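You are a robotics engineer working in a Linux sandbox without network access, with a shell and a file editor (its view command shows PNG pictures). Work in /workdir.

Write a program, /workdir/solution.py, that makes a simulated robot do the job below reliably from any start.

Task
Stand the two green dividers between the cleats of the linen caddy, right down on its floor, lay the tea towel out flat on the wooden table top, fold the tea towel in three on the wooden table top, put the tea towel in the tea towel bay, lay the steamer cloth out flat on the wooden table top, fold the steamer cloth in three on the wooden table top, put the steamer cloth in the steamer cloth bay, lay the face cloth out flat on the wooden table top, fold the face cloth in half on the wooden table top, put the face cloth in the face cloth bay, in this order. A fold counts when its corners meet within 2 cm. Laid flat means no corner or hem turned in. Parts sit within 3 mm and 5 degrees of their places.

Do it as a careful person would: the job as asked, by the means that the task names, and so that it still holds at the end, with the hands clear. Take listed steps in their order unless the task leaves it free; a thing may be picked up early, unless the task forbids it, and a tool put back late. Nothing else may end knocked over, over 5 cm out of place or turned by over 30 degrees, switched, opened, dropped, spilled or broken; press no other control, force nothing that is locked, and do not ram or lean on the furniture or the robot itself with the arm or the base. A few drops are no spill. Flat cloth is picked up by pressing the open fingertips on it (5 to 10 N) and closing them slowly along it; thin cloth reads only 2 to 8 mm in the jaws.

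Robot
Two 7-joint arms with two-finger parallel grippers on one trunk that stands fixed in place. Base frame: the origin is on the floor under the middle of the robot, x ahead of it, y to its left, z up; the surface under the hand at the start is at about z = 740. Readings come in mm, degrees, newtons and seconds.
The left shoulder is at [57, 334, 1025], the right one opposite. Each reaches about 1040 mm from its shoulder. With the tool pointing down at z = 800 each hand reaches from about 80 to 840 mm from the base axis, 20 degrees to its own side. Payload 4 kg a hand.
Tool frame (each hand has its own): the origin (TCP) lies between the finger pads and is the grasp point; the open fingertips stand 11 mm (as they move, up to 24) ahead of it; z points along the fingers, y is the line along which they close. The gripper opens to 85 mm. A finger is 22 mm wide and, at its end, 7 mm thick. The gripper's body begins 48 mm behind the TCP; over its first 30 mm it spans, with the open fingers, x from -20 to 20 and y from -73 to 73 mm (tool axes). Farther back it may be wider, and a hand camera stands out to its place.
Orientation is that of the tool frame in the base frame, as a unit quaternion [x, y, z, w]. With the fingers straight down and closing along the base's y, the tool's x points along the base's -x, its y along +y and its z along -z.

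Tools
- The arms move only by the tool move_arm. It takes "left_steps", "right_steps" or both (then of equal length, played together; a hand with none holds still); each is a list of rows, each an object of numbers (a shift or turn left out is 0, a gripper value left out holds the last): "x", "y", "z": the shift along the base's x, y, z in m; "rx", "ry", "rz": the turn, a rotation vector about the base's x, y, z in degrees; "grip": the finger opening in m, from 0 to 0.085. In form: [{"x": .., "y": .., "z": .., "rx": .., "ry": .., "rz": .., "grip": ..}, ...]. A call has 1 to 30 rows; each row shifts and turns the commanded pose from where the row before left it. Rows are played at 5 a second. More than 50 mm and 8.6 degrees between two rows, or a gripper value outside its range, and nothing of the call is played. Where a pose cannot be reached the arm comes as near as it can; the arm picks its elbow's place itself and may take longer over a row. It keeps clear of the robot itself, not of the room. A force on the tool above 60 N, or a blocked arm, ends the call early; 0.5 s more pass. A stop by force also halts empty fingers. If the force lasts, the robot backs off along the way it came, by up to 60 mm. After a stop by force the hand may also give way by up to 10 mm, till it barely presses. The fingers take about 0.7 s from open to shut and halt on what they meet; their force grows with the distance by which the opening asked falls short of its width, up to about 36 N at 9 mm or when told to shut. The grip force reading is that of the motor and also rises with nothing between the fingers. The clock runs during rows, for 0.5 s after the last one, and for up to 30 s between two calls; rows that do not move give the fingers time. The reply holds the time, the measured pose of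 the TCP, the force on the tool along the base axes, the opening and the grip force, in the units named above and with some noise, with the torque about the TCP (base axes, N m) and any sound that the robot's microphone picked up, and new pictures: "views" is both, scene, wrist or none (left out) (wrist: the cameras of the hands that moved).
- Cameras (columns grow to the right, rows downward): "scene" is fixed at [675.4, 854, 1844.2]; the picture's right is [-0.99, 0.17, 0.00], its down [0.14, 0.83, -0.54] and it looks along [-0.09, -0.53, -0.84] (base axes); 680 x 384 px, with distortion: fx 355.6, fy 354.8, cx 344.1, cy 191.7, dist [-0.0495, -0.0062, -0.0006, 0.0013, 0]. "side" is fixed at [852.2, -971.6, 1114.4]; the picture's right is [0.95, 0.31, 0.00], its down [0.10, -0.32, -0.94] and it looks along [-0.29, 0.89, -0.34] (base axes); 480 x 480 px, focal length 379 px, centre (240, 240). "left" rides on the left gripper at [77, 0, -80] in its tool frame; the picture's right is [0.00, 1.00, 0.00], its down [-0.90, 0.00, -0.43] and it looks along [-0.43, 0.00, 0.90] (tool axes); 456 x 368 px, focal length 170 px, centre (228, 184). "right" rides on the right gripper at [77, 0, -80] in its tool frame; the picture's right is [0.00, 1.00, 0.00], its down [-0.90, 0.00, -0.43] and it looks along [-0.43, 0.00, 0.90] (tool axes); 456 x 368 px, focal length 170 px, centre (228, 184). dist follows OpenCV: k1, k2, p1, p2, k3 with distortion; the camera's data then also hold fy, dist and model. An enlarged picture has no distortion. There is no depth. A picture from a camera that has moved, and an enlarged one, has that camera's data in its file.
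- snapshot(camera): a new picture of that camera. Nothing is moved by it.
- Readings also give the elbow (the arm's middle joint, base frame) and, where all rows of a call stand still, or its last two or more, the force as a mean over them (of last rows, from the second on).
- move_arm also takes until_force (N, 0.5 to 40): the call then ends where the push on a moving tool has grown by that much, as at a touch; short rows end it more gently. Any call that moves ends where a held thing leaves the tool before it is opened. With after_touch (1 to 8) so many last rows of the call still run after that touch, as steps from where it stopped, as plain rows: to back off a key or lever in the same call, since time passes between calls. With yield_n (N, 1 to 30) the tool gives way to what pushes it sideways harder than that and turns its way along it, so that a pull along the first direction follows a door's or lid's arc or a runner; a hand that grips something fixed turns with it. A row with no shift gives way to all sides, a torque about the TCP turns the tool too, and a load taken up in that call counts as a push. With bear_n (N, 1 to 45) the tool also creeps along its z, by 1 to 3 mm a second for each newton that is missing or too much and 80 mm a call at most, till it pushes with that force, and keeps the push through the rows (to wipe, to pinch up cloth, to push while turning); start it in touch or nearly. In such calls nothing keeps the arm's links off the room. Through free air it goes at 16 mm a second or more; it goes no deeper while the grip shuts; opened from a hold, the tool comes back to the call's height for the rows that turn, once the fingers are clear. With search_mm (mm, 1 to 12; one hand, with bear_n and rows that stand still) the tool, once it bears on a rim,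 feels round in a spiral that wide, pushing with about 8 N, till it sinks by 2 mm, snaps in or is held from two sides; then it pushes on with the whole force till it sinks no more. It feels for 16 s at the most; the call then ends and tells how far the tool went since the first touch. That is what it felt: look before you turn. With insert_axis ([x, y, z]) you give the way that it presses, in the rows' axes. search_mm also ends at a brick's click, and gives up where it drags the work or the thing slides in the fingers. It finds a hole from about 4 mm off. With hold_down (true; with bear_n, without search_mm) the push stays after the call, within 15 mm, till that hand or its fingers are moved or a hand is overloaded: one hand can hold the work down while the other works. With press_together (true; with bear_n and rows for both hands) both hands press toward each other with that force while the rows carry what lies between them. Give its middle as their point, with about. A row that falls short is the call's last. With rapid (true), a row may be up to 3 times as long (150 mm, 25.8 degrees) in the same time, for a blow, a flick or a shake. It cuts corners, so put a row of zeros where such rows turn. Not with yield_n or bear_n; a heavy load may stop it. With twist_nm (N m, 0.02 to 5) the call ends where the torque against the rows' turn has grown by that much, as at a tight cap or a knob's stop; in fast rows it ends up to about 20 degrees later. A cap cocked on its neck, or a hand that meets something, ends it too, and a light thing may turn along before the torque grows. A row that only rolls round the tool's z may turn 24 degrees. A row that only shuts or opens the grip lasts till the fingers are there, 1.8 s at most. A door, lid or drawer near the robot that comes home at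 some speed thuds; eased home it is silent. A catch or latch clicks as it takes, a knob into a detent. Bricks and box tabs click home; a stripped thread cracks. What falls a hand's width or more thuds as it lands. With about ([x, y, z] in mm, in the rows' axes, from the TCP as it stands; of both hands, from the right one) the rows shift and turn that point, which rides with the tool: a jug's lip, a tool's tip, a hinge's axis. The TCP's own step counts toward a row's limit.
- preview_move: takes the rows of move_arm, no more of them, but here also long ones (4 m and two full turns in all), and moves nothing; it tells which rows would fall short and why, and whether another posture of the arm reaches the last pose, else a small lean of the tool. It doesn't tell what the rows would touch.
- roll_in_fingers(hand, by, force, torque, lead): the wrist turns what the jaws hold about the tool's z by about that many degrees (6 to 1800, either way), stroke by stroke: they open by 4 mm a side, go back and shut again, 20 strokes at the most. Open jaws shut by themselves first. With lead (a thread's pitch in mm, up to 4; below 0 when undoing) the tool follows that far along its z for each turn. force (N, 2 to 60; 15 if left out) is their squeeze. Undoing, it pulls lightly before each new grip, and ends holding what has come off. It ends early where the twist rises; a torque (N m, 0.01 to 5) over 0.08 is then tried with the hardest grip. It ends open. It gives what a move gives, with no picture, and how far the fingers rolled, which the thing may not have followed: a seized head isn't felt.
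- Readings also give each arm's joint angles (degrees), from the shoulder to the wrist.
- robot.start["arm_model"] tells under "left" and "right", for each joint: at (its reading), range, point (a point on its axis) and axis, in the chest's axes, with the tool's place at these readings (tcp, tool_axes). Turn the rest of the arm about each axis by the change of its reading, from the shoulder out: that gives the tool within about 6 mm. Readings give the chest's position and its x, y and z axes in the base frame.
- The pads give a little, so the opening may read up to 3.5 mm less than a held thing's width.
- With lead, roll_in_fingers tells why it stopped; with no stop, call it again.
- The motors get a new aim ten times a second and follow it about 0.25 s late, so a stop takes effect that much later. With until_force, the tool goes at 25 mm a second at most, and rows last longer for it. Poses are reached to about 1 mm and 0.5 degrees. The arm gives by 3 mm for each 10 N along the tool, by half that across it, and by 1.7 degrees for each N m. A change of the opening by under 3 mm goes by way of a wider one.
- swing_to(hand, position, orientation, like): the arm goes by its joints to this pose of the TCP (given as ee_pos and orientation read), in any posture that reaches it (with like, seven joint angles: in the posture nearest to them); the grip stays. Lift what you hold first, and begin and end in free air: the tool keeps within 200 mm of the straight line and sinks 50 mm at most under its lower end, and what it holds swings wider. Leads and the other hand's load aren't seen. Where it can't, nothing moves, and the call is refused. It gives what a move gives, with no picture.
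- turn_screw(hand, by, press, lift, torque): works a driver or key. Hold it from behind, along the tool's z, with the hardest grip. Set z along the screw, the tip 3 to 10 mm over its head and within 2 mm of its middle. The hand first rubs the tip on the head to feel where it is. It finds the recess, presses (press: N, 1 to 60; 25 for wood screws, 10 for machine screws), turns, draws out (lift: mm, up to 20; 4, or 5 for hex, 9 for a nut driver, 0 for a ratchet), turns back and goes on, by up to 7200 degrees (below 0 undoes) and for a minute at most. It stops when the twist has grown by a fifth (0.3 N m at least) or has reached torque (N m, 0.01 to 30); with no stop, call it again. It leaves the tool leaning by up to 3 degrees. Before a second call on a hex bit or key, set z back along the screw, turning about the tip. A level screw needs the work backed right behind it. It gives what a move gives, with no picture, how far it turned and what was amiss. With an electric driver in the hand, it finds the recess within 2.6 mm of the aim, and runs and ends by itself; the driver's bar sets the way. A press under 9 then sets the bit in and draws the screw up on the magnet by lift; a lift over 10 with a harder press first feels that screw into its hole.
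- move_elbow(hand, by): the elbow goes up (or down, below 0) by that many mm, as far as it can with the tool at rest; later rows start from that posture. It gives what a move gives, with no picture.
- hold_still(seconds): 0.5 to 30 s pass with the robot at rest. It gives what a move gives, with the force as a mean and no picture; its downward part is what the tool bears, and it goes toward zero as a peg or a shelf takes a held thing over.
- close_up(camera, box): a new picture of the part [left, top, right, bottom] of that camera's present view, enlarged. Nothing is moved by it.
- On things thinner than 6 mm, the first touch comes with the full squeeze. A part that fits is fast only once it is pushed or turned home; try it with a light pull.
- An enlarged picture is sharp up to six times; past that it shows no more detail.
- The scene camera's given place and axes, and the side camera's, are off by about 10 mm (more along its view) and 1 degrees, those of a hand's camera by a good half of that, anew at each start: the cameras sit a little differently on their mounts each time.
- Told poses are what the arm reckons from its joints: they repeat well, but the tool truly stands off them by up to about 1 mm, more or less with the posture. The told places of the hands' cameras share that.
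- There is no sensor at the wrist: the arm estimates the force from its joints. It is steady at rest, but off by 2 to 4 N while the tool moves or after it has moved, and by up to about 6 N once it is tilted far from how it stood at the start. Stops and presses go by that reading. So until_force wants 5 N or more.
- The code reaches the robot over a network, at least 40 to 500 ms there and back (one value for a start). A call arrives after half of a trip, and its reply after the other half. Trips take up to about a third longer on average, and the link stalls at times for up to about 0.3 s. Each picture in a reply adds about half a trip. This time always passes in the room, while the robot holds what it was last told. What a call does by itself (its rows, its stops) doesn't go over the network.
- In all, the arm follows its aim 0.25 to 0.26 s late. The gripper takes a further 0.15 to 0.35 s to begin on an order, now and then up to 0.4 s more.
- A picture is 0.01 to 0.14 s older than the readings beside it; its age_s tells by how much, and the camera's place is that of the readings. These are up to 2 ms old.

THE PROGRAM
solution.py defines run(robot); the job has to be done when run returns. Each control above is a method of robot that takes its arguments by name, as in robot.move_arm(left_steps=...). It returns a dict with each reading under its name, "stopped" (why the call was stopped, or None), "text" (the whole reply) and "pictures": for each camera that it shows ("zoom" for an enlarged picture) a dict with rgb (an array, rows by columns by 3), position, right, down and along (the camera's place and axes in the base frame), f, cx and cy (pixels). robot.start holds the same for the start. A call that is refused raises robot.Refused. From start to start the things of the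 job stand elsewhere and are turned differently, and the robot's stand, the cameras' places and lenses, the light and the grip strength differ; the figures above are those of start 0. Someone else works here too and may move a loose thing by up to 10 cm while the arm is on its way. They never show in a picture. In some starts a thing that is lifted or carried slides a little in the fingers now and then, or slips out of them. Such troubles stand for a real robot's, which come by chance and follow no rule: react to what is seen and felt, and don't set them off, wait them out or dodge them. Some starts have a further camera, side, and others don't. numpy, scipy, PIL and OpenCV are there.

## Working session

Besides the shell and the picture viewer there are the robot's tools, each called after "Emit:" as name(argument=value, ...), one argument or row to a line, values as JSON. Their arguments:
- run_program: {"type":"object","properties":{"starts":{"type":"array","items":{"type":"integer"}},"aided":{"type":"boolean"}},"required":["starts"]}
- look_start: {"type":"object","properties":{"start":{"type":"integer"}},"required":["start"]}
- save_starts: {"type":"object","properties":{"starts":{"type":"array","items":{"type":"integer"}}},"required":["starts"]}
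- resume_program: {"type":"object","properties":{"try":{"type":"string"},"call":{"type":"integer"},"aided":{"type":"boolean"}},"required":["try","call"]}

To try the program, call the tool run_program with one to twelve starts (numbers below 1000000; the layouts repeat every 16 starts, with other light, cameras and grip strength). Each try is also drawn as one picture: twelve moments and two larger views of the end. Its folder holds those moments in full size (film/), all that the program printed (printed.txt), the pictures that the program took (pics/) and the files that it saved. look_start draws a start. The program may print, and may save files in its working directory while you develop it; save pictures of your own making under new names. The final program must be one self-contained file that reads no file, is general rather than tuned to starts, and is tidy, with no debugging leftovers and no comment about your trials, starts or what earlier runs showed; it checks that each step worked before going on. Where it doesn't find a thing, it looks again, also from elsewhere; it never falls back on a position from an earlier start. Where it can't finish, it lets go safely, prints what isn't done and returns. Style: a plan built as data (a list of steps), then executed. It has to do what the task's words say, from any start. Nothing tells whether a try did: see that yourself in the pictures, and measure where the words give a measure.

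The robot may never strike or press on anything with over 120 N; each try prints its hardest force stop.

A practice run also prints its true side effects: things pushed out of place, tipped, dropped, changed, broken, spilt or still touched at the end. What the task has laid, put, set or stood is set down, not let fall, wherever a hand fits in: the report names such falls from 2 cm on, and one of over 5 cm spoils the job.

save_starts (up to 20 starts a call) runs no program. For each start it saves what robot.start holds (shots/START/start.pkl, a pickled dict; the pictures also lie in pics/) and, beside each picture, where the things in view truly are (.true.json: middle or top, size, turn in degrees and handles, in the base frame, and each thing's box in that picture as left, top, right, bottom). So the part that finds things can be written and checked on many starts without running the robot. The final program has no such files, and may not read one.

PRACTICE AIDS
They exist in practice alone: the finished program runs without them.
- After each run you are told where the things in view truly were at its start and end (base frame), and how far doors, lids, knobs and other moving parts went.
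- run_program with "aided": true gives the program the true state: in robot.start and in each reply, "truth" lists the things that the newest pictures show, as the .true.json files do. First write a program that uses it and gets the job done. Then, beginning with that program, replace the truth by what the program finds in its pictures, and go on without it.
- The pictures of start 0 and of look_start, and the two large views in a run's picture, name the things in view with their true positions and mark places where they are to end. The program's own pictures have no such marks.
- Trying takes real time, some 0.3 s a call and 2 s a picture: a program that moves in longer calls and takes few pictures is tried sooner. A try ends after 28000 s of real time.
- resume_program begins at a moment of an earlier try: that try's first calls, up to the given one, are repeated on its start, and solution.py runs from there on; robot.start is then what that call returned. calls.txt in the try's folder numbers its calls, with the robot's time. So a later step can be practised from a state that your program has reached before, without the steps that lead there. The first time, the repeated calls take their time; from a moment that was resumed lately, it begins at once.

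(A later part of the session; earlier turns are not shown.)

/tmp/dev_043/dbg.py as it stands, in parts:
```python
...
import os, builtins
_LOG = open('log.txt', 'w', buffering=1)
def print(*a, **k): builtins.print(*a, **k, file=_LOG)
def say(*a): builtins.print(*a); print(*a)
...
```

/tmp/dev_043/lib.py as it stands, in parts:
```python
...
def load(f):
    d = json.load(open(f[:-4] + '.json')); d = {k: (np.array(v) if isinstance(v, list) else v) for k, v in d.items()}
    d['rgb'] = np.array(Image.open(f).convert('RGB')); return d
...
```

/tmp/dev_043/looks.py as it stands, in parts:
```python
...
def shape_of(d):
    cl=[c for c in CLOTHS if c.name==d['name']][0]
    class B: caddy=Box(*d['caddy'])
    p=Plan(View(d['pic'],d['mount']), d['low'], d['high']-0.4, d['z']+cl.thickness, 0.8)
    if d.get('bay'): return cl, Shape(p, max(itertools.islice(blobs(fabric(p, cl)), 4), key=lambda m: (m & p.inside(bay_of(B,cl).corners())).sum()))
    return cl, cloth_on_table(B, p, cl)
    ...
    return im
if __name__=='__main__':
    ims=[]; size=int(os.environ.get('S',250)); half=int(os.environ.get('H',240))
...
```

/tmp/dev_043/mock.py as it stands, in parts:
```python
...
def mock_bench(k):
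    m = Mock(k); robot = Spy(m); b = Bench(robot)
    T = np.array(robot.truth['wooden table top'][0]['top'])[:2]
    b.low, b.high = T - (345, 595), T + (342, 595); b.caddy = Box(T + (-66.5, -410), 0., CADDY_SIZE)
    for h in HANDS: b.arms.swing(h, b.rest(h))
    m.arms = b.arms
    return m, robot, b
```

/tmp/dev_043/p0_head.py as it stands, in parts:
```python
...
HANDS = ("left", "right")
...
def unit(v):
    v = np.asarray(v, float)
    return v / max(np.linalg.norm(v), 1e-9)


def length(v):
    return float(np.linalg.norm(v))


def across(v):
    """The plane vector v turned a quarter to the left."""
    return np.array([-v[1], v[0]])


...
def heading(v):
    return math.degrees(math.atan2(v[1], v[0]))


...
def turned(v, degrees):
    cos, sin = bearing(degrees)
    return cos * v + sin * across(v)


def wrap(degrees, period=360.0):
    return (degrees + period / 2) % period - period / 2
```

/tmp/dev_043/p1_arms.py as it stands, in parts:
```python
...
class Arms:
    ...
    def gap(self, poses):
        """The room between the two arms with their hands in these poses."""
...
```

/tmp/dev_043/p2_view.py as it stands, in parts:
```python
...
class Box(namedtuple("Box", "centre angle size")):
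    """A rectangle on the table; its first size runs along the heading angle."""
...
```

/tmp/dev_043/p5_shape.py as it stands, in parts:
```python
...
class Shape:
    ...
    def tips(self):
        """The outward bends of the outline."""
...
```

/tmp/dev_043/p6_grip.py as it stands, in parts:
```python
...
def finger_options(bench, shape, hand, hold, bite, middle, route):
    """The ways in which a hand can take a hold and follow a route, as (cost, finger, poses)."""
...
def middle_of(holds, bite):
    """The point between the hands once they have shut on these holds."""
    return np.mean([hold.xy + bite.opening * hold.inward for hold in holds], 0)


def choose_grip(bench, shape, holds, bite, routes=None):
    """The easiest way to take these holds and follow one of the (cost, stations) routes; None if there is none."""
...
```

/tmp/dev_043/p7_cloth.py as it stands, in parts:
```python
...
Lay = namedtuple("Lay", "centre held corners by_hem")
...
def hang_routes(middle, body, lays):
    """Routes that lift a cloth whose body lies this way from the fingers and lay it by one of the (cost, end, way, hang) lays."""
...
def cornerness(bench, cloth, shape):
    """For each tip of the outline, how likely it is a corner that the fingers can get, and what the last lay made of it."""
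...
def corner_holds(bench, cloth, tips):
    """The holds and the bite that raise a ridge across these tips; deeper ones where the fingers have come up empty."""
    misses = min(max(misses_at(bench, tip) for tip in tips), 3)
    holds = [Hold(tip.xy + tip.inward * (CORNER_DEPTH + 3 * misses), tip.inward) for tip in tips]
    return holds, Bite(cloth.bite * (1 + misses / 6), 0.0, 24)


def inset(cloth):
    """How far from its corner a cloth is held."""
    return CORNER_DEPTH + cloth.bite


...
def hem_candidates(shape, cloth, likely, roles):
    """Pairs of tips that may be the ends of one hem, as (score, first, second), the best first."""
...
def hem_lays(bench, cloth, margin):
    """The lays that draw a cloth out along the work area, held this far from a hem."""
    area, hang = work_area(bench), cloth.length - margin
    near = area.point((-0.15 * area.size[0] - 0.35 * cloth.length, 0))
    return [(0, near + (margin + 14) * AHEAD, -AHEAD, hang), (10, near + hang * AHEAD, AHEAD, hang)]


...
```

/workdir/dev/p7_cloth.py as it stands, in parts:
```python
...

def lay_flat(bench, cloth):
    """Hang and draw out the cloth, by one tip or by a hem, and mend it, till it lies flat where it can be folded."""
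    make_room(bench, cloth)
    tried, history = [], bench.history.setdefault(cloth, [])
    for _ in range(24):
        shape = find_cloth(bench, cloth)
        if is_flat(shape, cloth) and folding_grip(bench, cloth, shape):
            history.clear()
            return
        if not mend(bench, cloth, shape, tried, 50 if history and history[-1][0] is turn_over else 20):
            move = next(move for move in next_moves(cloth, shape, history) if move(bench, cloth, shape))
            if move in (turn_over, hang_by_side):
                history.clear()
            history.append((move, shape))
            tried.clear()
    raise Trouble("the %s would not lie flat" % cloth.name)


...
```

View /tmp/m.png

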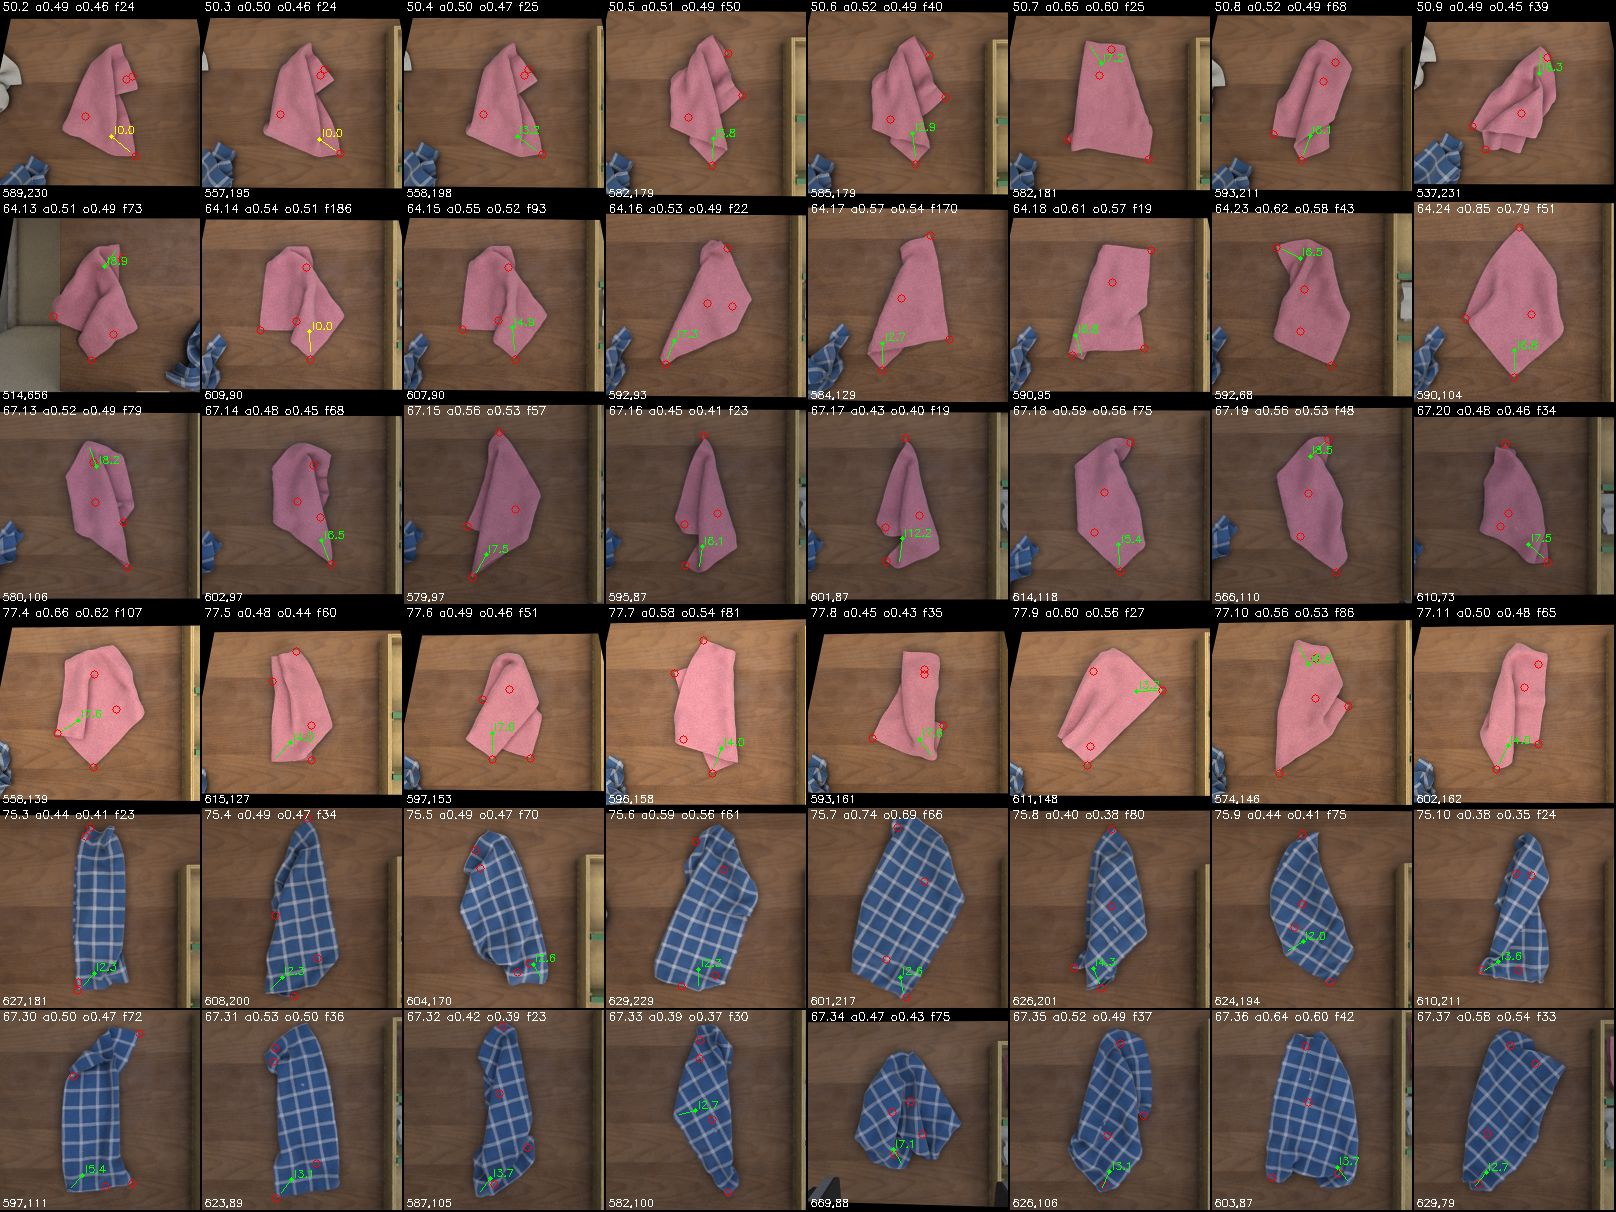

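```bash
cd /workdir; cat dev/mock.py; cat dev/lib.py; cat dev/an1.py | head -50
```

```text
class Mock:
    Refused = Exception
    def __init__(s, k):
        s.start = pickle.load(open('/workdir/shots/%d/start.pkl' % k, 'rb'))
        s.start['truth'] = json.load(open('/workdir/shots/%d/pics/000_scene.true.json' % k))['things']
        s.st = {k: v for k, v in s.start.items()}; s.st['stopped'] = None; s.st['text'] = ''; s.mingap = 1e9; s.minslack = 1e9; s.arms = None
    def swing_to(s, hand, position, orientation, like):
        s.st[hand + '_ee_pos'] = position; s.st[hand + '_orientation'] = orientation; return dict(s.st)
    def move_arm(s, **kw):
        n = max(len(kw.get(h + '_steps', [])) for h in HANDS); assert 0 < n <= 30
        for i in range(n):
            P = {}
            for h in HANDS:
                p = np.array(s.st[h + '_ee_pos']); R = Rotation.from_quat(s.st[h + '_orientation'])
                if h + '_steps' in kw:
                    r = kw[h + '_steps'][i]; d = V(r['x'], r['y'], r['z']) * 1000; w = V(r['rx'], r['ry'], r['rz'])
                    assert length(d) <= 50 and length(w) <= 8.6 or kw.get('rapid')
                    p = p + d; R = Rotation.from_rotvec(w, degrees=True) * R
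                    if 'grip' in r: s.st[h + '_opening'] = max(2, r['grip'] * 1000)
                    s.st[h + '_force'] = [0, 0, 7]
                s.st[h + '_ee_pos'] = np.round(p, 1).tolist(); s.st[h + '_orientation'] = R.as_quat().tolist(); P[h] = Pose(p, R)
                if s.arms: s.minslack = min(s.minslack, s.arms.slack(h, P[h]))
            s.mingap = min(s.mingap, s.arms.gap(P) if s.arms else 1e9)
        s.st['clock'] += n / 5 + 0.7
        return dict(s.st)
    def snapshot(s, camera): return dict(s.st, pictures={camera: s.start['pictures'][camera]})
    def close_up(s, camera, box): return dict(s.st, pictures={'zoom': s.start['pictures'][camera]})
def mock_bench(k):
    m = Mock(k); robot = Spy(m); b = Bench(robot)
    T = np.array(robot.truth['wooden table top'][0]['top'])[:2]
    b.low, b.high = T - (345, 595), T + (342, 595); b.caddy = Box(T + (-66.5, -410), 0., CADDY_SIZE)
    for h in HANDS: b.arms.swing(h, b.rest(h))
    m.arms = b.arms
    return m, robot, b
import pickle, json, glob, os, sys
from PIL import Image
for _f in sorted(glob.glob('/workdir/dev/p[0-9]*_*.py')): exec(compile(open(_f).read(), _f, 'exec'))
def load(f):
    d = json.load(open(f[:-4] + '.json')); d = {k: (np.array(v) if isinstance(v, list) else v) for k, v in d.items()}
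    d['rgb'] = np.array(Image.open(f).convert('RGB')); return d
def show(ims, cols=3, out='/tmp/m.png', flip=False):
    ims = [np.stack([i] * 3, -1) if i.ndim == 2 else i for i in ims]
    ims = [np.clip(i, 0, 255).astype(np.uint8) if i.dtype != bool else i.astype(np.uint8) * 255 for i in ims]
    if flip: ims = [i[::-1, ::-1] for i in ims]
    h = max(i.shape[0] for i in ims) + 2; w = max(i.shape[1] for i in ims) + 2; cols = min(cols, len(ims))
    W = np.zeros((h * ((len(ims) + cols - 1) // cols), w * cols, 3), np.uint8)
    for k, i in enumerate(ims): W[k // cols * h:k // cols * h + i.shape[0], k % cols * w:k % cols * w + i.shape[1]] = i
    Image.fromarray(W).save(out)
def V(*a): return np.array(a, float)
exec(open('/workdir/dev/looks.py').read().split("if __name__")[0])
R=[]
for run in ('017','018','023','033','038'):
  for f in sorted(glob.glob('/workdir/runs/%s_start*/looks.pkl'%run)):
    D=pickle.load(open(f,'rb')); k=f.split('start')[1].split('/')[0]
    for i,d in enumerate(D):
        if d.get('bay') or not d['truth']: continue
        try: cl,s=shape_of(d)
        except Exception as e: continue
        if s is None: continue
        nxt=D[i+1] if i+1<len(D) and D[i+1]['name']==d['name'] else None
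        R.append(dict(id='%s/%s:%d'%(run,k,i),name=d['name'][:3],C=np.array(d['truth']['own_corners']),open=d['truth']['lies_open'],tips=[tuple(t) for t in s.tips],outline=s.outline[::3].astype(np.float32),area=s.area/cl.length/cl.width,
           acts=d['acts'],bite=d.get('bite'),op=d.get('op'),step=d.get('step'),nopen=nxt and nxt['truth'] and nxt['truth']['lies_open'],lay=d.get('lay')))
pickle.dump(R,open('/tmp/R.pkl','wb')); print(len(R))
```

```bash
cd /workdir; cat > dev/an5.py <<'E'
exec(open('/workdir/dev/looks.py').read().split("if __name__")[0])
exec(open('/workdir/dev/dbg.py').read().replace("open('log.txt'","open('/tmp/mocklog.txt'")); exec(open('/workdir/dev/mock.py').read())
def bench_for(d,k):
    m,robot,b=mock_bench(k%16); (b.low,b.high),b.caddy,b.z=d['table'],Box(*d['caddy']),d['z']
    return b
if __name__=='__main__':
  for f in sorted(glob.glob('/workdir/runs/043_start*/looks.pkl')):
    D=pickle.load(open(f,'rb')); k=int(f.split('start')[1].split('/')[0]); b=None
    for i,d in enumerate(D):
        if d['step']!='lay_flat' or not d['acts'] or 'tip' not in d.get('op',''): continue
        cl,s=shape_of(d); C=np.array(d['truth']['own_corners'])[:,:2]
        P=np.array([t.xy for t in s.tips]); dist=np.linalg.norm(C[:,None]-P,axis=-1); on=dist.min(1)<14; ix=dist.argmin(1)
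        prs=[(ix[a],ix[(a+1)%4]) for a in range(4) if on[a] and on[(a+1)%4] and length(C[a]-C[(a+1)%4])>110]
        if not prs: continue
        b=b or bench_for(d,k); b.last_lay={cl:Lay(*d['lay'])} if d['lay'] else {}
        likely,roles=cornerness(b,cl,s); cand={frozenset(p[1:]):p for p in reversed(hem_candidates(s,cl,likely,roles))}
        out=[]
        for p in prs:
            c=cand.get(frozenset(p)); ch=length(P[p[0]]-P[p[1]])
            if c is None: out.append('chord %d lk %.2f %.2f nocand'%(ch,*likely[list(p)])); continue
            holds,bite=corner_holds(b,cl,[s.tips[c[1]],s.tips[c[2]]])
            g=choose_grip(b,s,holds,bite,hang_routes(middle_of(holds,bite),across(unit(holds[1].xy-holds[0].xy)),hem_lays(b,cl,0.7*inset(cl))))
            out.append('chord %d hd %d score %.2f %s'%(ch,wrap(heading(holds[1].xy-holds[0].xy),180),c[0],'ok' if g else 'INFEASIBLE'))
        say(k,i,cl.name[:3],'%.2f'%d['truth']['lies_open'],' | '.join(out))
E
time python3 dev/an5.py
```

```text
50 0 fac 0.34 chord 188 hd -14 score 2.03 INFEASIBLE | chord 184 lk 0.39 0.38 nocand | chord 122 lk 0.38 0.09 nocand
50 5 fac 0.49 chord 175 hd -20 score 2.14 INFEASIBLE
50 6 fac 0.49 chord 168 hd -21 score 2.09 INFEASIBLE
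50 7 fac 0.60 chord 192 hd 78 score 1.49 INFEASIBLE
50 11 fac 0.70 chord 186 hd 65 score 2.32 INFEASIBLE
50 34 fac 0.52 chord 244 hd -85 score 1.18 ok
58 0 fac 0.38 chord 181 hd 0 score 1.93 INFEASIBLE | chord 202 hd -46 score 1.69 INFEASIBLE | chord 118 lk 0.39 0.01 nocand
58 17 ste 0.38 chord 198 hd -2 score 1.49 INFEASIBLE | chord 123 lk 0.00 0.03 nocand
58 18 ste 0.37 chord 204 hd 2 score 1.63 INFEASIBLE | chord 122 lk 0.00 0.71 nocand
62 0 fac 0.38 chord 178 hd -6 score 1.82 INFEASIBLE | chord 208 hd -50 score 1.32 INFEASIBLE | chord 105 lk 0.06 0.13 nocand
62 2 fac 0.90 chord 212 hd 85 score 1.75 ok | chord 247 hd -11 score 2.24 INFEASIBLE
62 13 tea 0.24 chord 263 lk 0.21 0.01 nocand
62 17 tea 0.47 chord 237 hd 27 score 2.70 INFEASIBLE | chord 216 hd -82 score 1.77 INFEASIBLE
62 35 tea 0.44 chord 136 hd -68 score 1.49 INFEASIBLE
64 0 fac 0.34 chord 130 lk 0.01 0.47 nocand
64 1 ste 0.32 chord 210 hd 87 score 1.88 INFEASIBLE
64 12 fac 0.48 chord 208 hd -47 score 2.11 INFEASIBLE
64 14 fac 0.51 chord 133 hd 59 score 1.94 INFEASIBLE
64 15 fac 0.52 chord 140 hd 59 score 2.04 INFEASIBLE
64 17 fac 0.54 chord 168 hd -65 score 2.23 INFEASIBLE | chord 242 hd 9 score 2.97 INFEASIBLE
64 18 fac 0.57 chord 172 lk 0.27 0.46 nocand | chord 226 hd -4 score 1.64 INFEASIBLE
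64 20 fac 0.30 chord 158 hd 21 score 1.21 INFEASIBLE
64 21 fac 0.32 chord 164 hd 23 score 1.16 INFEASIBLE
64 24 fac 0.79 chord 178 hd 38 score 2.00 INFEASIBLE | chord 242 hd -30 score 2.00 INFEASIBLE
64 26 fac 0.24 chord 113 lk 0.00 0.00 nocand
64 28 fac 0.47 chord 145 hd 21 score 1.97 INFEASIBLE
65 0 fac 0.37 chord 205 hd -47 score 1.58 INFEASIBLE
65 1 fac 0.32 chord 158 hd -62 score 1.94 INFEASIBLE | chord 167 hd 15 score 1.51 INFEASIBLE
65 11 tea 0.46 chord 156 hd -69 score 2.11 INFEASIBLE | chord 369 hd 3 score 2.09 INFEASIBLE
65 38 ste 0.25 chord 183 lk 0.09 0.01 nocand
65 40 ste 0.30 chord 169 lk 0.01 0.54 nocand
65 41 ste 0.31 chord 144 lk 0.06 0.00 nocand
67 0 fac 0.38 chord 173 hd -23 score 1.80 INFEASIBLE
67 2 ste 0.46 chord 212 hd 39 score 1.92 INFEASIBLE | chord 182 lk 0.23 0.00 nocand
67 11 fac 0.42 chord 142 hd -18 score 1.71 INFEASIBLE
67 12 fac 0.42 chord 142 hd -18 score 1.79 INFEASIBLE
67 15 fac 0.53 chord 230 hd -16 score 2.61 INFEASIBLE | chord 119 lk 0.49 0.70 nocand
67 30 tea 0.47 chord 346 hd -2 score 0.79 ok
68 0 fac 0.38 chord 169 hd -27 score 1.68 INFEASIBLE | chord 212 hd -73 score 1.63 INFEASIBLE
68 1 fac 0.46 chord 222 hd -53 score 1.80 ok
68 5 fac 0.94 chord 211 hd 84 score 1.86 ok
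68 16 tea 0.38 chord 311 lk 0.00 0.28 nocand
68 18 tea 0.66 chord 163 lk 0.39 0.40 nocand | chord 381 lk 0.40 0.15 nocand
68 22 tea 0.42 chord 193 hd -51 score 2.23 INFEASIBLE
69 0 fac 0.39 chord 174 hd 10 score 1.16 INFEASIBLE | chord 209 hd -32 score 1.62 INFEASIBLE
69 4 tea 0.37 chord 378 lk 0.42 0.52 nocand
69 33 ste 0.33 chord 208 hd 19 score 2.49 INFEASIBLE
69 34 ste 0.41 chord 238 hd 18 score 2.28 INFEASIBLE
69 35 ste 0.34 chord 221 lk 0.03 0.01 nocand
71 1 fac 0.38 chord 181 hd -11 score 1.95 INFEASIBLE | chord 206 hd -56 score 1.57 INFEASIBLE
71 2 fac 0.47 chord 164 hd 84 score 1.60 ok
71 3 fac 0.56 chord 190 hd -18 score 2.21 INFEASIBLE | chord 178 hd 25 score 2.22 INFEASIBLE | chord 243 hd -22 score 2.76 INFEASIBLE | chord 159 hd 45 score 2.01 INFEASIBLE
71 8 fac 0.93 chord 218 hd 82 score 2.50 INFEASIBLE | chord 237 hd -6 score 2.81 INFEASIBLE
71 9 fac 0.49 chord 209 hd -12 score 1.62 INFEASIBLE | chord 144 hd 21 score 1.14 INFEASIBLE
71 10 fac 0.35 chord 128 hd -22 score 1.56 INFEASIBLE | chord 191 hd 74 score 1.26 INFEASIBLE | chord 153 lk 0.04 0.00 nocand | chord 173 lk 0.00 0.55 nocand
71 11 fac 0.34 chord 228 hd 22 score 1.11 INFEASIBLE | chord 202 hd 10 score 2.35 INFEASIBLE
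71 12 fac 0.31 chord 184 hd -75 score 2.01 INFEASIBLE | chord 151 hd -78 score 1.17 INFEASIBLE
71 13 fac 0.36 chord 241 hd 21 score 1.78 INFEASIBLE | chord 214 hd 17 score 1.16 INFEASIBLE
71 14 fac 0.41 chord 232 hd 0 score 2.59 INFEASIBLE
71 35 tea 0.53 chord 144 hd -74 score 2.16 INFEASIBLE | chord 389 hd -1 score 2.06 INFEASIBLE
72 0 fac 0.36 chord 204 hd -52 score 1.72 INFEASIBLE
72 3 tea 0.53 chord 240 hd 22 score 2.34 INFEASIBLE
72 4 tea 0.35 chord 239 hd -5 score 1.94 INFEASIBLE | chord 261 hd -2 score 1.53 INFEASIBLE
72 5 tea 0.32 chord 167 lk 0.00 0.00 nocand | chord 246 hd 11 score 1.96 INFEASIBLE
72 10 tea 0.63 chord 352 hd 31 score 1.83 ok
72 13 tea 0.39 chord 164 hd -20 score 2.15 INFEASIBLE
72 16 tea 0.47 chord 140 hd 50 score 1.42 INFEASIBLE | chord 360 hd -12 score 1.65 ok
72 17 tea 0.47 chord 161 hd -62 score 2.12 INFEASIBLE | chord 346 hd 17 score 1.43 ok
72 26 tea 0.36 chord 137 hd 17 score 1.55 INFEASIBLE
72 29 tea 0.59 chord 171 hd -88 score 1.36 INFEASIBLE | chord 305 lk 0.00 0.40 nocand
75 0 fac 0.36 chord 204 hd -52 score 1.75 INFEASIBLE
75 2 tea 0.35 chord 361 hd -2 score 0.92 ok
75 3 tea 0.41 chord 376 hd -3 score 1.88 INFEASIBLE
75 8 tea 0.38 chord 336 hd -13 score 1.65 INFEASIBLE
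75 28 ste 0.46 chord 242 hd 13 score 1.64 INFEASIBLE
77 1 fac 0.38 chord 212 hd 53 score 1.57 INFEASIBLE | chord 134 hd -22 score 1.19 INFEASIBLE
77 2 fac 0.40 chord 215 hd 53 score 1.70 INFEASIBLE | chord 140 hd -22 score 1.32 INFEASIBLE
77 3 fac 0.59 chord 121 lk 0.64 0.60 nocand
77 4 fac 0.62 chord 113 lk 0.64 0.60 nocand
77 6 fac 0.46 chord 176 lk 0.00 0.51 nocand
77 7 fac 0.54 chord 246 hd 20 score 2.41 INFEASIBLE
77 8 fac 0.43 chord 164 lk 0.52 0.52 nocand
77 9 fac 0.56 chord 243 hd -45 score 2.91 ok
77 10 fac 0.53 chord 222 lk 0.00 0.53 nocand
77 11 fac 0.48 chord 112 lk 0.89 0.42 nocand
77 12 fac 0.53 chord 178 hd -19 score 1.74 INFEASIBLE | chord 192 hd 19 score 1.56 INFEASIBLE
77 31 fac 0.53 chord 139 hd -27 score 1.55 INFEASIBLE | chord 205 hd 51 score 1.73 INFEASIBLE
77 33 fac 0.51 chord 200 hd -64 score 2.45 ok | chord 240 lk 0.41 0.31 nocand
77 34 fac 0.29 chord 189 hd -65 score 1.79 INFEASIBLE
77 35 fac 0.50 chord 215 hd -42 score 0.48 INFEASIBLE | chord 133 hd 38 score 2.01 INFEASIBLE
77 36 fac 0.50 chord 178 hd -52 score 2.32 INFEASIBLE | chord 242 hd 22 score 2.64 INFEASIBLE
77 37 fac 0.50 chord 177 hd -54 score 2.35 INFEASIBLE | chord 241 hd 22 score 2.65 INFEASIBLE
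real	0m47.491s
user	0m46.170s
sys	0m0.692s
```

```bash
cd /workdir; cat > /tmp/lean.py <<'E'
import glob,re,ast,collections
S=collections.defaultdict(list)
for run in ('023','033','038','043'):
  for d in sorted(glob.glob('/workdir/runs/%s_start*'%run)):
    L=open(d+'/log.txt').read().split('\n')
    for i,l in enumerate(L):
        if l.startswith('LOOK'): name=l.split()[3]
        if l.startswith('STROKE take'):
            try: f=ast.literal_eval(l[12:l.index(' turn')])
            except Exception: continue
            j=next(k for k in range(i,len(L)) if L[k].startswith('OPEN') or k==len(L)-1)
            if 'hang' not in L[j]: continue
            k=j+1
            while k<len(L) and L[k].startswith('  #') and ' move_arm 2 ' in L[k]: k+=1
            r=dict(re.findall(r'([LR]) \[[^\]]*\] F\[[^\]]*\] o([\d.]+)/',L[k]))
            for h,xy,yaw,lean in f:
                o=float(r.get(h[0].upper(),-1))
                if o>=0: S[name=='face',min(lean//8*8,24)].append(o)
for k in sorted(S):
    v=S[k]; lim=3.4 if k[0] else 1.45
    print(k,len(v),'miss %.2f'%(sum(o<0.5 for o in v)/len(v)),'weak %.2f'%(sum(0.5<=o<lim for o in v)/len(v)))
E
python3 /tmp/lean.py
cat > /tmp/why.py <<'E'
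exec(open('/workdir/dev/an5.py').read().split("if __name__=='__main__':\n  for f")[0])
def why(b,s,holds,bite,routes):
    middle=middle_of(holds,bite); out=[]
    for (rc,route),hands in itertools.product(routes,itertools.permutations(HANDS,2)):
        leftward=(holds[0].xy-holds[-1].xy)*(1 if hands[0]=='left' else -1)
        if any(turned(unit(leftward),t)[1]<-0.25 for t in [0]+[st.turn for st in route]): continue
        opts=[finger_options(b,s,h,hold,bite,middle,route) for h,hold in zip(hands,holds)]
        if not all(opts): out.append('turn %d opts %s'%(route[-1].turn,[(h[0],len(o)) for h,o in zip(hands,opts)])); continue
        best=max(([round(b.arms.gap(dict(zip(hands,ps)))) for ps in zip(*[c[2] for c in ch])] for ch in itertools.product(*opts)),key=min)
        out.append('turn %d gaps %s'%(route[-1].turn,best))
    return out
for k,i in ((50,7),(50,11),(62,2),(62,17),(64,1),(64,17),(64,24),(65,11),(67,2),(67,15),(71,8),(71,3),(72,3),(77,7),(77,36),(69,34)):
    d=pickle.load(open('/workdir/runs/043_start%d/looks.pkl'%k,'rb'))[i]; cl,s=shape_of(d); b=bench_for(d,k); b.last_lay={cl:Lay(*d['lay'])} if d['lay'] else {}
    likely,roles=cornerness(b,cl,s); c=hem_candidates(s,cl,likely,roles)[0]
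    holds,bite=corner_holds(b,cl,[s.tips[c[1]],s.tips[c[2]]])
    say(k,i,[h.xy.round().tolist() for h in holds],round(length(holds[0].xy-holds[1].xy)),why(b,s,holds,bite,hang_routes(middle_of(holds,bite),across(unit(holds[1].xy-holds[0].xy)),hem_lays(b,cl,0.7*inset(cl)))))
E
python3 /tmp/why.py
```

```text
(False, 0) 794 miss 0.04 weak 0.02
(False, 8) 62 miss 0.06 weak 0.00
(False, 16) 27 miss 0.04 weak 0.00
(False, 24) 44 miss 0.00 weak 0.00
(True, 0) 462 miss 0.08 weak 0.12
(True, 8) 6 miss 0.00 weak 0.17
(True, 16) 3 miss 0.00 weak 0.33
(True, 24) 1 miss 0.00 weak 1.00
50 7 [[706.0, 227.0], [493.0, 265.0]] 217 ['turn 99 gaps [-29, -7, -8, -29, 4, 23, 26, 26, 21, 2, -5, -5, -5]', "turn -80 opts [('r', 0), ('l', 5)]"]
50 11 [[564.0, 325.0], [493.0, 172.0]] 169 ['turn 24 gaps [11, 11, -1, -1, 16, 31, 36, 36, 29, 14, -1, -1, -1]']
62 2 [[426.0, 10.0], [646.0, -33.0]] 224 ['turn -78 gaps [21, 27, 15, 8, 17, 13, 21, 21, 17, 17, 17, 17, 17]', 'turn 101 gaps [-23, -11, -17, -29, -1, -1, -1, -1, -1, -1, -1, -1, -1]']
62 17 [[745.0, 227.0], [556.0, 127.0]] 214 ['turn 62 gaps [12, 16, 4, 4, 24, 44, 43, 43, 38, 16, 4, 4, 4]']
64 1 [[699.0, 329.0], [708.0, 510.0]] 181 ["turn 2 opts [('r', 0), ('l', 5)]"]
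64 17 [[510.0, 50.0], [726.0, 86.0]] 219 ['turn -99 gaps [20, 20, 1, -20, -10, -5, 1, 1, -2, -6, -6, -6, -6]', 'turn 80 gaps [-12, -7, -16, -25, 6, 6, 6, 6, 6, 6, 6, 6, 6]']
64 24 [[557.0, 205.0], [433.0, 105.0]] 159 ['turn 51 gaps [-5, -5, -7, -7, -7, -4, 10, 10, 9, -7, -7, -7, -7]']
65 11 [[405.0, 353.0], [454.0, 220.0]] 142 ['turn -20 gaps [-4, -4, -14, -8, -7, 6, 20, 20, 16, -1, -14, -14, -14]']
67 2 [[615.0, 170.0], [470.0, 51.0]] 188 ['turn 50 gaps [25, 28, 5, 5, 5, 14, 26, 26, 22, 5, 5, 5, 5]']
67 15 [[733.0, 109.0], [536.0, 169.0]] 207 ['turn -73 gaps [36, 36, 7, -19, -13, -13, -13, -13, -13, -13, -13, -13, -13]']
71 8 [[531.0, 113.0], [316.0, 136.0]] 216 ['turn 96 gaps [21, 23, 9, 1, 9, 9, 21, 21, 18, 9, 9, 9, 9]', 'turn -83 gaps [20, 20, 5, 5, 5, 5, 5, 5, 5, 5, 5, 5, 5]']
71 3 [[748.0, 110.0], [545.0, 194.0]] 220 ['turn -67 gaps [60, 60, 17, -9, 2, 4, 4, 4, 4, 4, 4, 4, 4]']
72 3 [[568.0, 312.0], [371.0, 232.0]] 213 ['turn 67 gaps [23, 37, 8, 4, 16, 45, 44, 44, 40, 19, 8, 8, 8]']
77 7 [[668.0, 217.0], [458.0, 139.0]] 223 ['turn 69 gaps [17, 26, 13, 3, 13, 22, 27, 27, 24, 13, 13, 13, 13]']
77 36 [[526.0, 76.0], [727.0, 159.0]] 218 ['turn 67 gaps [3, 9, -6, -14, 3, 3, 3, 3, 3, 3, 3, 3, 3]']
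69 34 [[527.0, 71.0], [732.0, 139.0]] 217 ['turn 71 gaps [-1, 9, -3, -14, 21, 21, 21, 21, 21, 21, 21, 21, 21]']
```

```bash
cd /workdir; for p in "50 20" "77 20" "68 12"; do set -- $p; awk "/^LOOK $2 /{f=1} /^LOOK $(($2+1)) /{f=0} f" runs/043_start$1/log.txt | sed -e 's/ j\[[^]]*\]//g' -e 's/real=[0-9]* move_arm//' | cut -c1-190 | tail -n +5 | head -14; done; S=260 H=190 python3 dev/looks.py 6 043/62:12 043/65:9 043/67:27 043/68:13 043/71:34 043/62:41 043/65:26 043/68:32 043/69:12 043/75:26 043/64:11 043/67:10 043/75:42 043/50:23-27
```

```text
  #349 t=641.5  5 {'bear_n': 7.0} L [392.2, 283.9, 770.1] F[1.4, -1.6, 2.3] o48.2/0 | R [400.1, 83.8, 765.2] F[-3.7, -0.7, 4.6] o48.2/1
  #350 t=643.2  5 {'bear_n': 7.0} L [392.9, 283.7, 766.0] F[0.1, -0.6, 3.5] o48.2/0 | R [400.1, 83.8, 765.2] F[-3.8, -2.0, 6.7] o48.2/1
  #351 t=644.9  5 {'bear_n': 7.0} L [393.2, 283.8, 764.8] F[0.0, -0.5, 7.1] o48.2/1 | R [400.1, 83.8, 765.2] F[-3.2, -1.6, 5.5] o48.2/1
  #352 t=648.4  11 {'bear_n': 7.0} L [416.1, 284.1, 769.1] F[-0.7, -3.0, 5.7] o8.3/34 | R [423.4, 87.2, 769.3] F[-4.2, 0.8, 6.2] o4.7/43
OPEN stow [8.3, 4.7] 
  #353 t=649.2  1  L [416.4, 284.3, 778.5] F[1.3, -1.8, 2.0] o7.6/30 | R [424.2, 84.4, 777.6] F[-1.7, 0.7, 1.3] o4.7/43
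NOTE grip [(7.6, 30), (4.7, 43)]
  #354 t=654.6  23  L [729.7, -54.4, 941.0] F[1.7, -3.3, 0.6] o7.6/30 | R [736.2, -258.8, 937.8] F[-1.1, 2.4, 0.5] o4.7/43
  #355 t=658.8  17  L [599.6, -56.7, 780.6] F[2.9, -1.9, 4.2] o7.6/31 | R [599.5, -258.3, 779.5] F[0.2, 1.4, 2.4] o4.7/43
  #356 t=665.3  5  L [583.7, -56.2, 782.4] F[1.0, -0.1, 1.9] o23.8/0 | R [583.2, -259.4, 781.9] F[0.1, 0.4, 1.0] o17.6/0
  #357 t=667.6  8 {'bear_n': 6} L [584.0, -56.4, 776.2] F[-0.3, 0.6, 5.1] o23.8/0 | R [583.3, -259.1, 776.6] F[-1.3, -0.8, 5.5] o17.6/0
  #358 t=669.1  4  L [583.0, -56.1, 848.4] F[1.4, -0.7, 0.7] o23.8/0 | R [583.4, -258.1, 847.4] F[-1.0, -0.2, -0.1] o17.6/0
  #359 t=673.1  16  L [437.3, 522.1, 970.3] F[0.6, -1.9, 1.6] o23.8/0 | R [630.8, -180.9, 985.6] F[-0.3, -1.0, -0.1] o85.0/0
  #373 t=669.5  5 {'bear_n': 7.0} L [415.8, 233.7, 765.7] F[-0.1, 1.2, 3.0] o48.4/0 | R [412.3, 36.0, 764.0] F[-2.0, -2.8, 8.9] o48.8/2
  #374 t=671.1  5 {'bear_n': 7.0} L [415.7, 233.6, 764.4] F[0.9, 1.1, 6.1] o48.4/1 | R [412.2, 36.0, 764.1] F[-0.8, -2.4, 7.5] o48.8/1
  #375 t=673.9  11 {'bear_n': 7.0} L [440.9, 231.5, 771.0] F[-1.0, -0.5, 8.2] o5.6/29 | R [436.1, 36.8, 768.0] F[-2.0, -0.4, 6.6] o8.0/11
OPEN stow [5.6, 8.0] 
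  #376 t=680.7  2  R [435.6, 37.6, 769.8] F[1.3, -0.2, 0.6] o6.4/14
  #377 t=686.7  2  R [435.8, 37.5, 769.7] F[0.7, -0.3, 1.3] o6.0/19
  #378 t=687.5  1  L [439.7, 232.8, 778.8] F[0.5, -0.9, 0.3] o5.2/28 | R [435.6, 34.9, 775.4] F[0.7, 0.5, -0.2] o6.0/18
NOTE grip [(5.2, 28), (6.0, 18)]
  #379 t=692.8  23  L [773.4, -105.5, 933.9] F[2.0, -0.8, -0.1] o5.2/28 | R [781.9, -306.0, 933.0] F[0.9, 1.8, -1.4] o4.8/40
  #380 t=696.8  17  L [649.7, -106.5, 782.1] F[1.7, -1.2, 1.9] o5.2/28 | R [653.9, -308.4, 781.0] F[-0.6, 1.3, 1.1] o4.8/40
  #381 t=699.0  5  L [632.3, -103.8, 782.8] F[0.8, 2.1, 0.3] o18.4/0 | R [637.2, -308.6, 783.2] F[1.2, -1.3, -0.9] o18.0/0
  #382 t=701.2  8 {'bear_n': 6} L [633.7, -105.0, 774.7] F[-0.2, 2.0, 4.8] o18.0/0 | R [638.0, -309.0, 775.0] F[-0.6, -1.8, 5.8] o18.0/0
  #383 t=702.6  4  L [633.3, -106.8, 847.8] F[0.8, 1.0, 0.2] o18.4/0 | R [636.5, -308.3, 847.8] F[-0.1, -2.2, -0.2] o18.0/0
  #384 t=708.1  24  L [485.8, 469.8, 970.1] F[0.5, 0.0, -0.6] o18.4/0 | R [680.8, -232.4, 984.1] F[0.9, -1.3, -0.6] o85.2/0
  #234 t=462.3  5 {'bear_n': 7.0} L [405.1, 184.6, 765.0] F[-2.4, 1.0, 9.3] o48.7/2 | R [410.5, -16.7, 766.3] F[0.3, 0.1, 1.9] o48.5/0
  #235 t=464.1  5 {'bear_n': 7.0} L [405.2, 184.6, 765.1] F[-1.9, 1.9, 6.5] o48.7/1 | R [410.5, -16.3, 764.6] F[-1.3, 0.0, 8.1] o48.5/1
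  #236 t=467.0  11 {'bear_n': 7.0} L [428.9, 185.1, 768.6] F[-3.7, -1.5, 6.3] o8.4/5 | R [433.4, -14.3, 770.3] F[-3.4, 0.7, 8.5] o6.5/25
OPEN stow [8.4, 6.5] 
  #237 t=470.2  2  L [429.0, 184.3, 770.4] F[-0.9, 0.1, 1.0] o5.3/26
  #238 t=471.7  1  L [428.7, 185.6, 777.2] F[-1.2, 0.2, -1.8] o5.3/26 | R [434.1, -16.2, 778.7] F[1.3, -1.1, 0.3] o4.8/42
NOTE grip [(5.3, 26), (4.8, 42)]
  #239 t=477.8  25  L [824.5, -151.3, 938.5] F[-0.2, 1.1, -2.4] o5.3/25 | R [827.0, -361.5, 938.6] F[-1.3, 1.3, 1.2] o4.8/42
  #240 t=482.4  17  L [694.9, -154.4, 782.1] F[-0.4, 1.3, -2.3] o4.3/42 | R [701.2, -359.8, 782.6] F[0.9, 0.2, 2.3] o4.8/41
  #241 t=484.7  5  L [678.8, -153.8, 785.3] F[0.5, 1.1, -4.4] o16.3/0 | R [684.2, -359.5, 783.0] F[-0.3, 1.1, -0.3] o17.5/0
  #242 t=487.1  8 {'bear_n': 6} L [682.3, -156.1, 782.9] F[-0.9, 4.5, 5.1] o16.3/0 | R [684.5, -359.5, 776.1] F[-1.2, -0.8, 6.2] o17.5/0
  #243 t=488.6  4  L [677.3, -153.4, 846.1] F[-1.1, -0.2, -1.6] o16.3/0 | R [684.5, -359.7, 850.0] F[1.0, 0.0, 0.2] o17.5/0
  #244 t=494.1  24  L [539.5, 423.2, 970.8] F[0.6, 0.1, -2.1] o16.3/0 | R [743.5, -281.5, 985.5] F[0.4, 0.4, 0.7] o84.7/0
```

View /tmp/m.png

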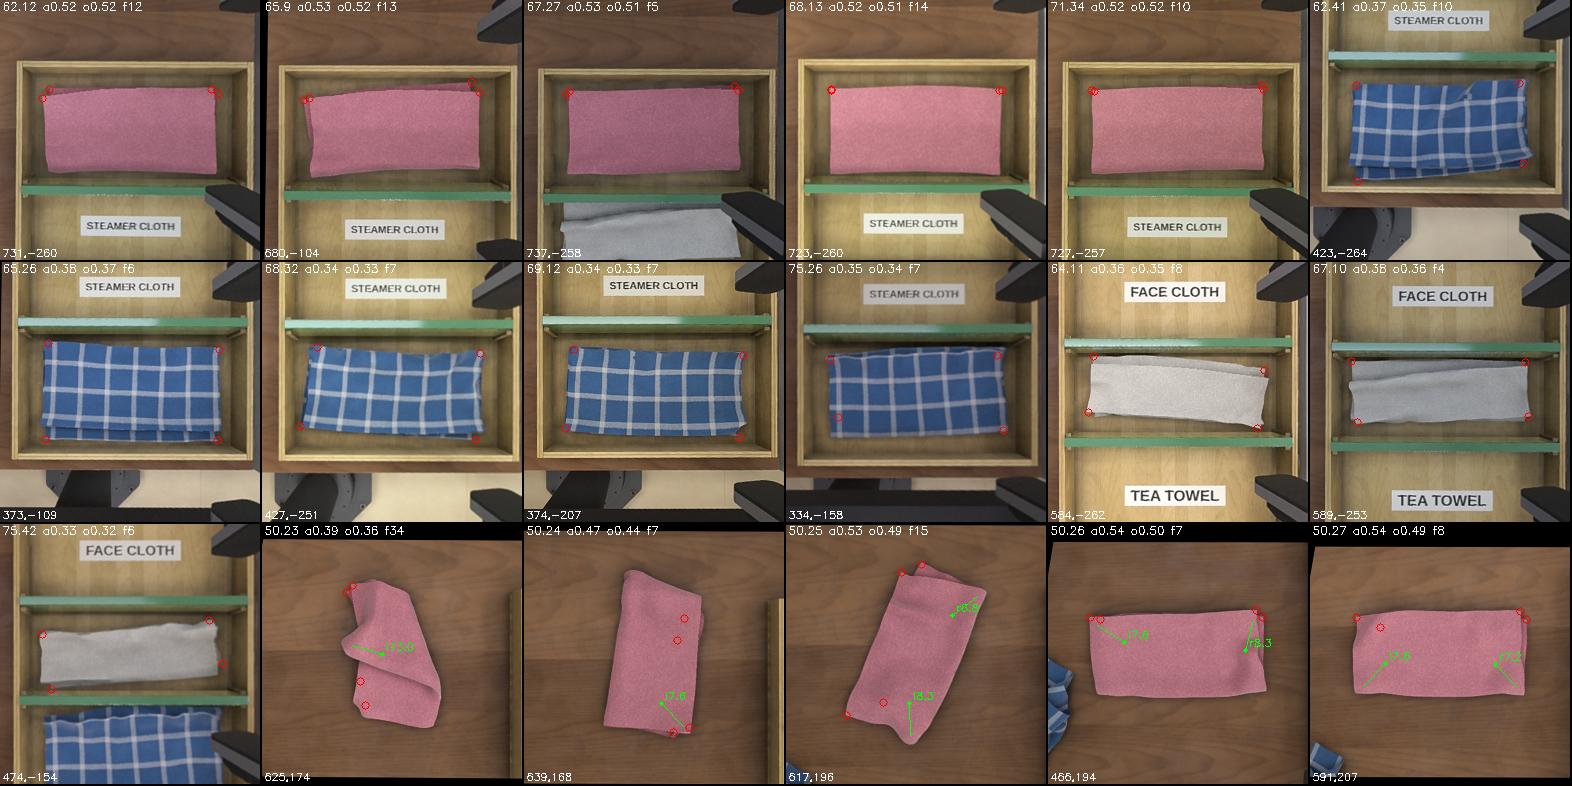

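```bash
cd /workdir; S=390 H=150 python3 dev/looks.py 4 043/75:24-26 043/75:38,41,42 043/62:40,41 043/65:25,26 043/58:10,26
```

```text
(no output)
```

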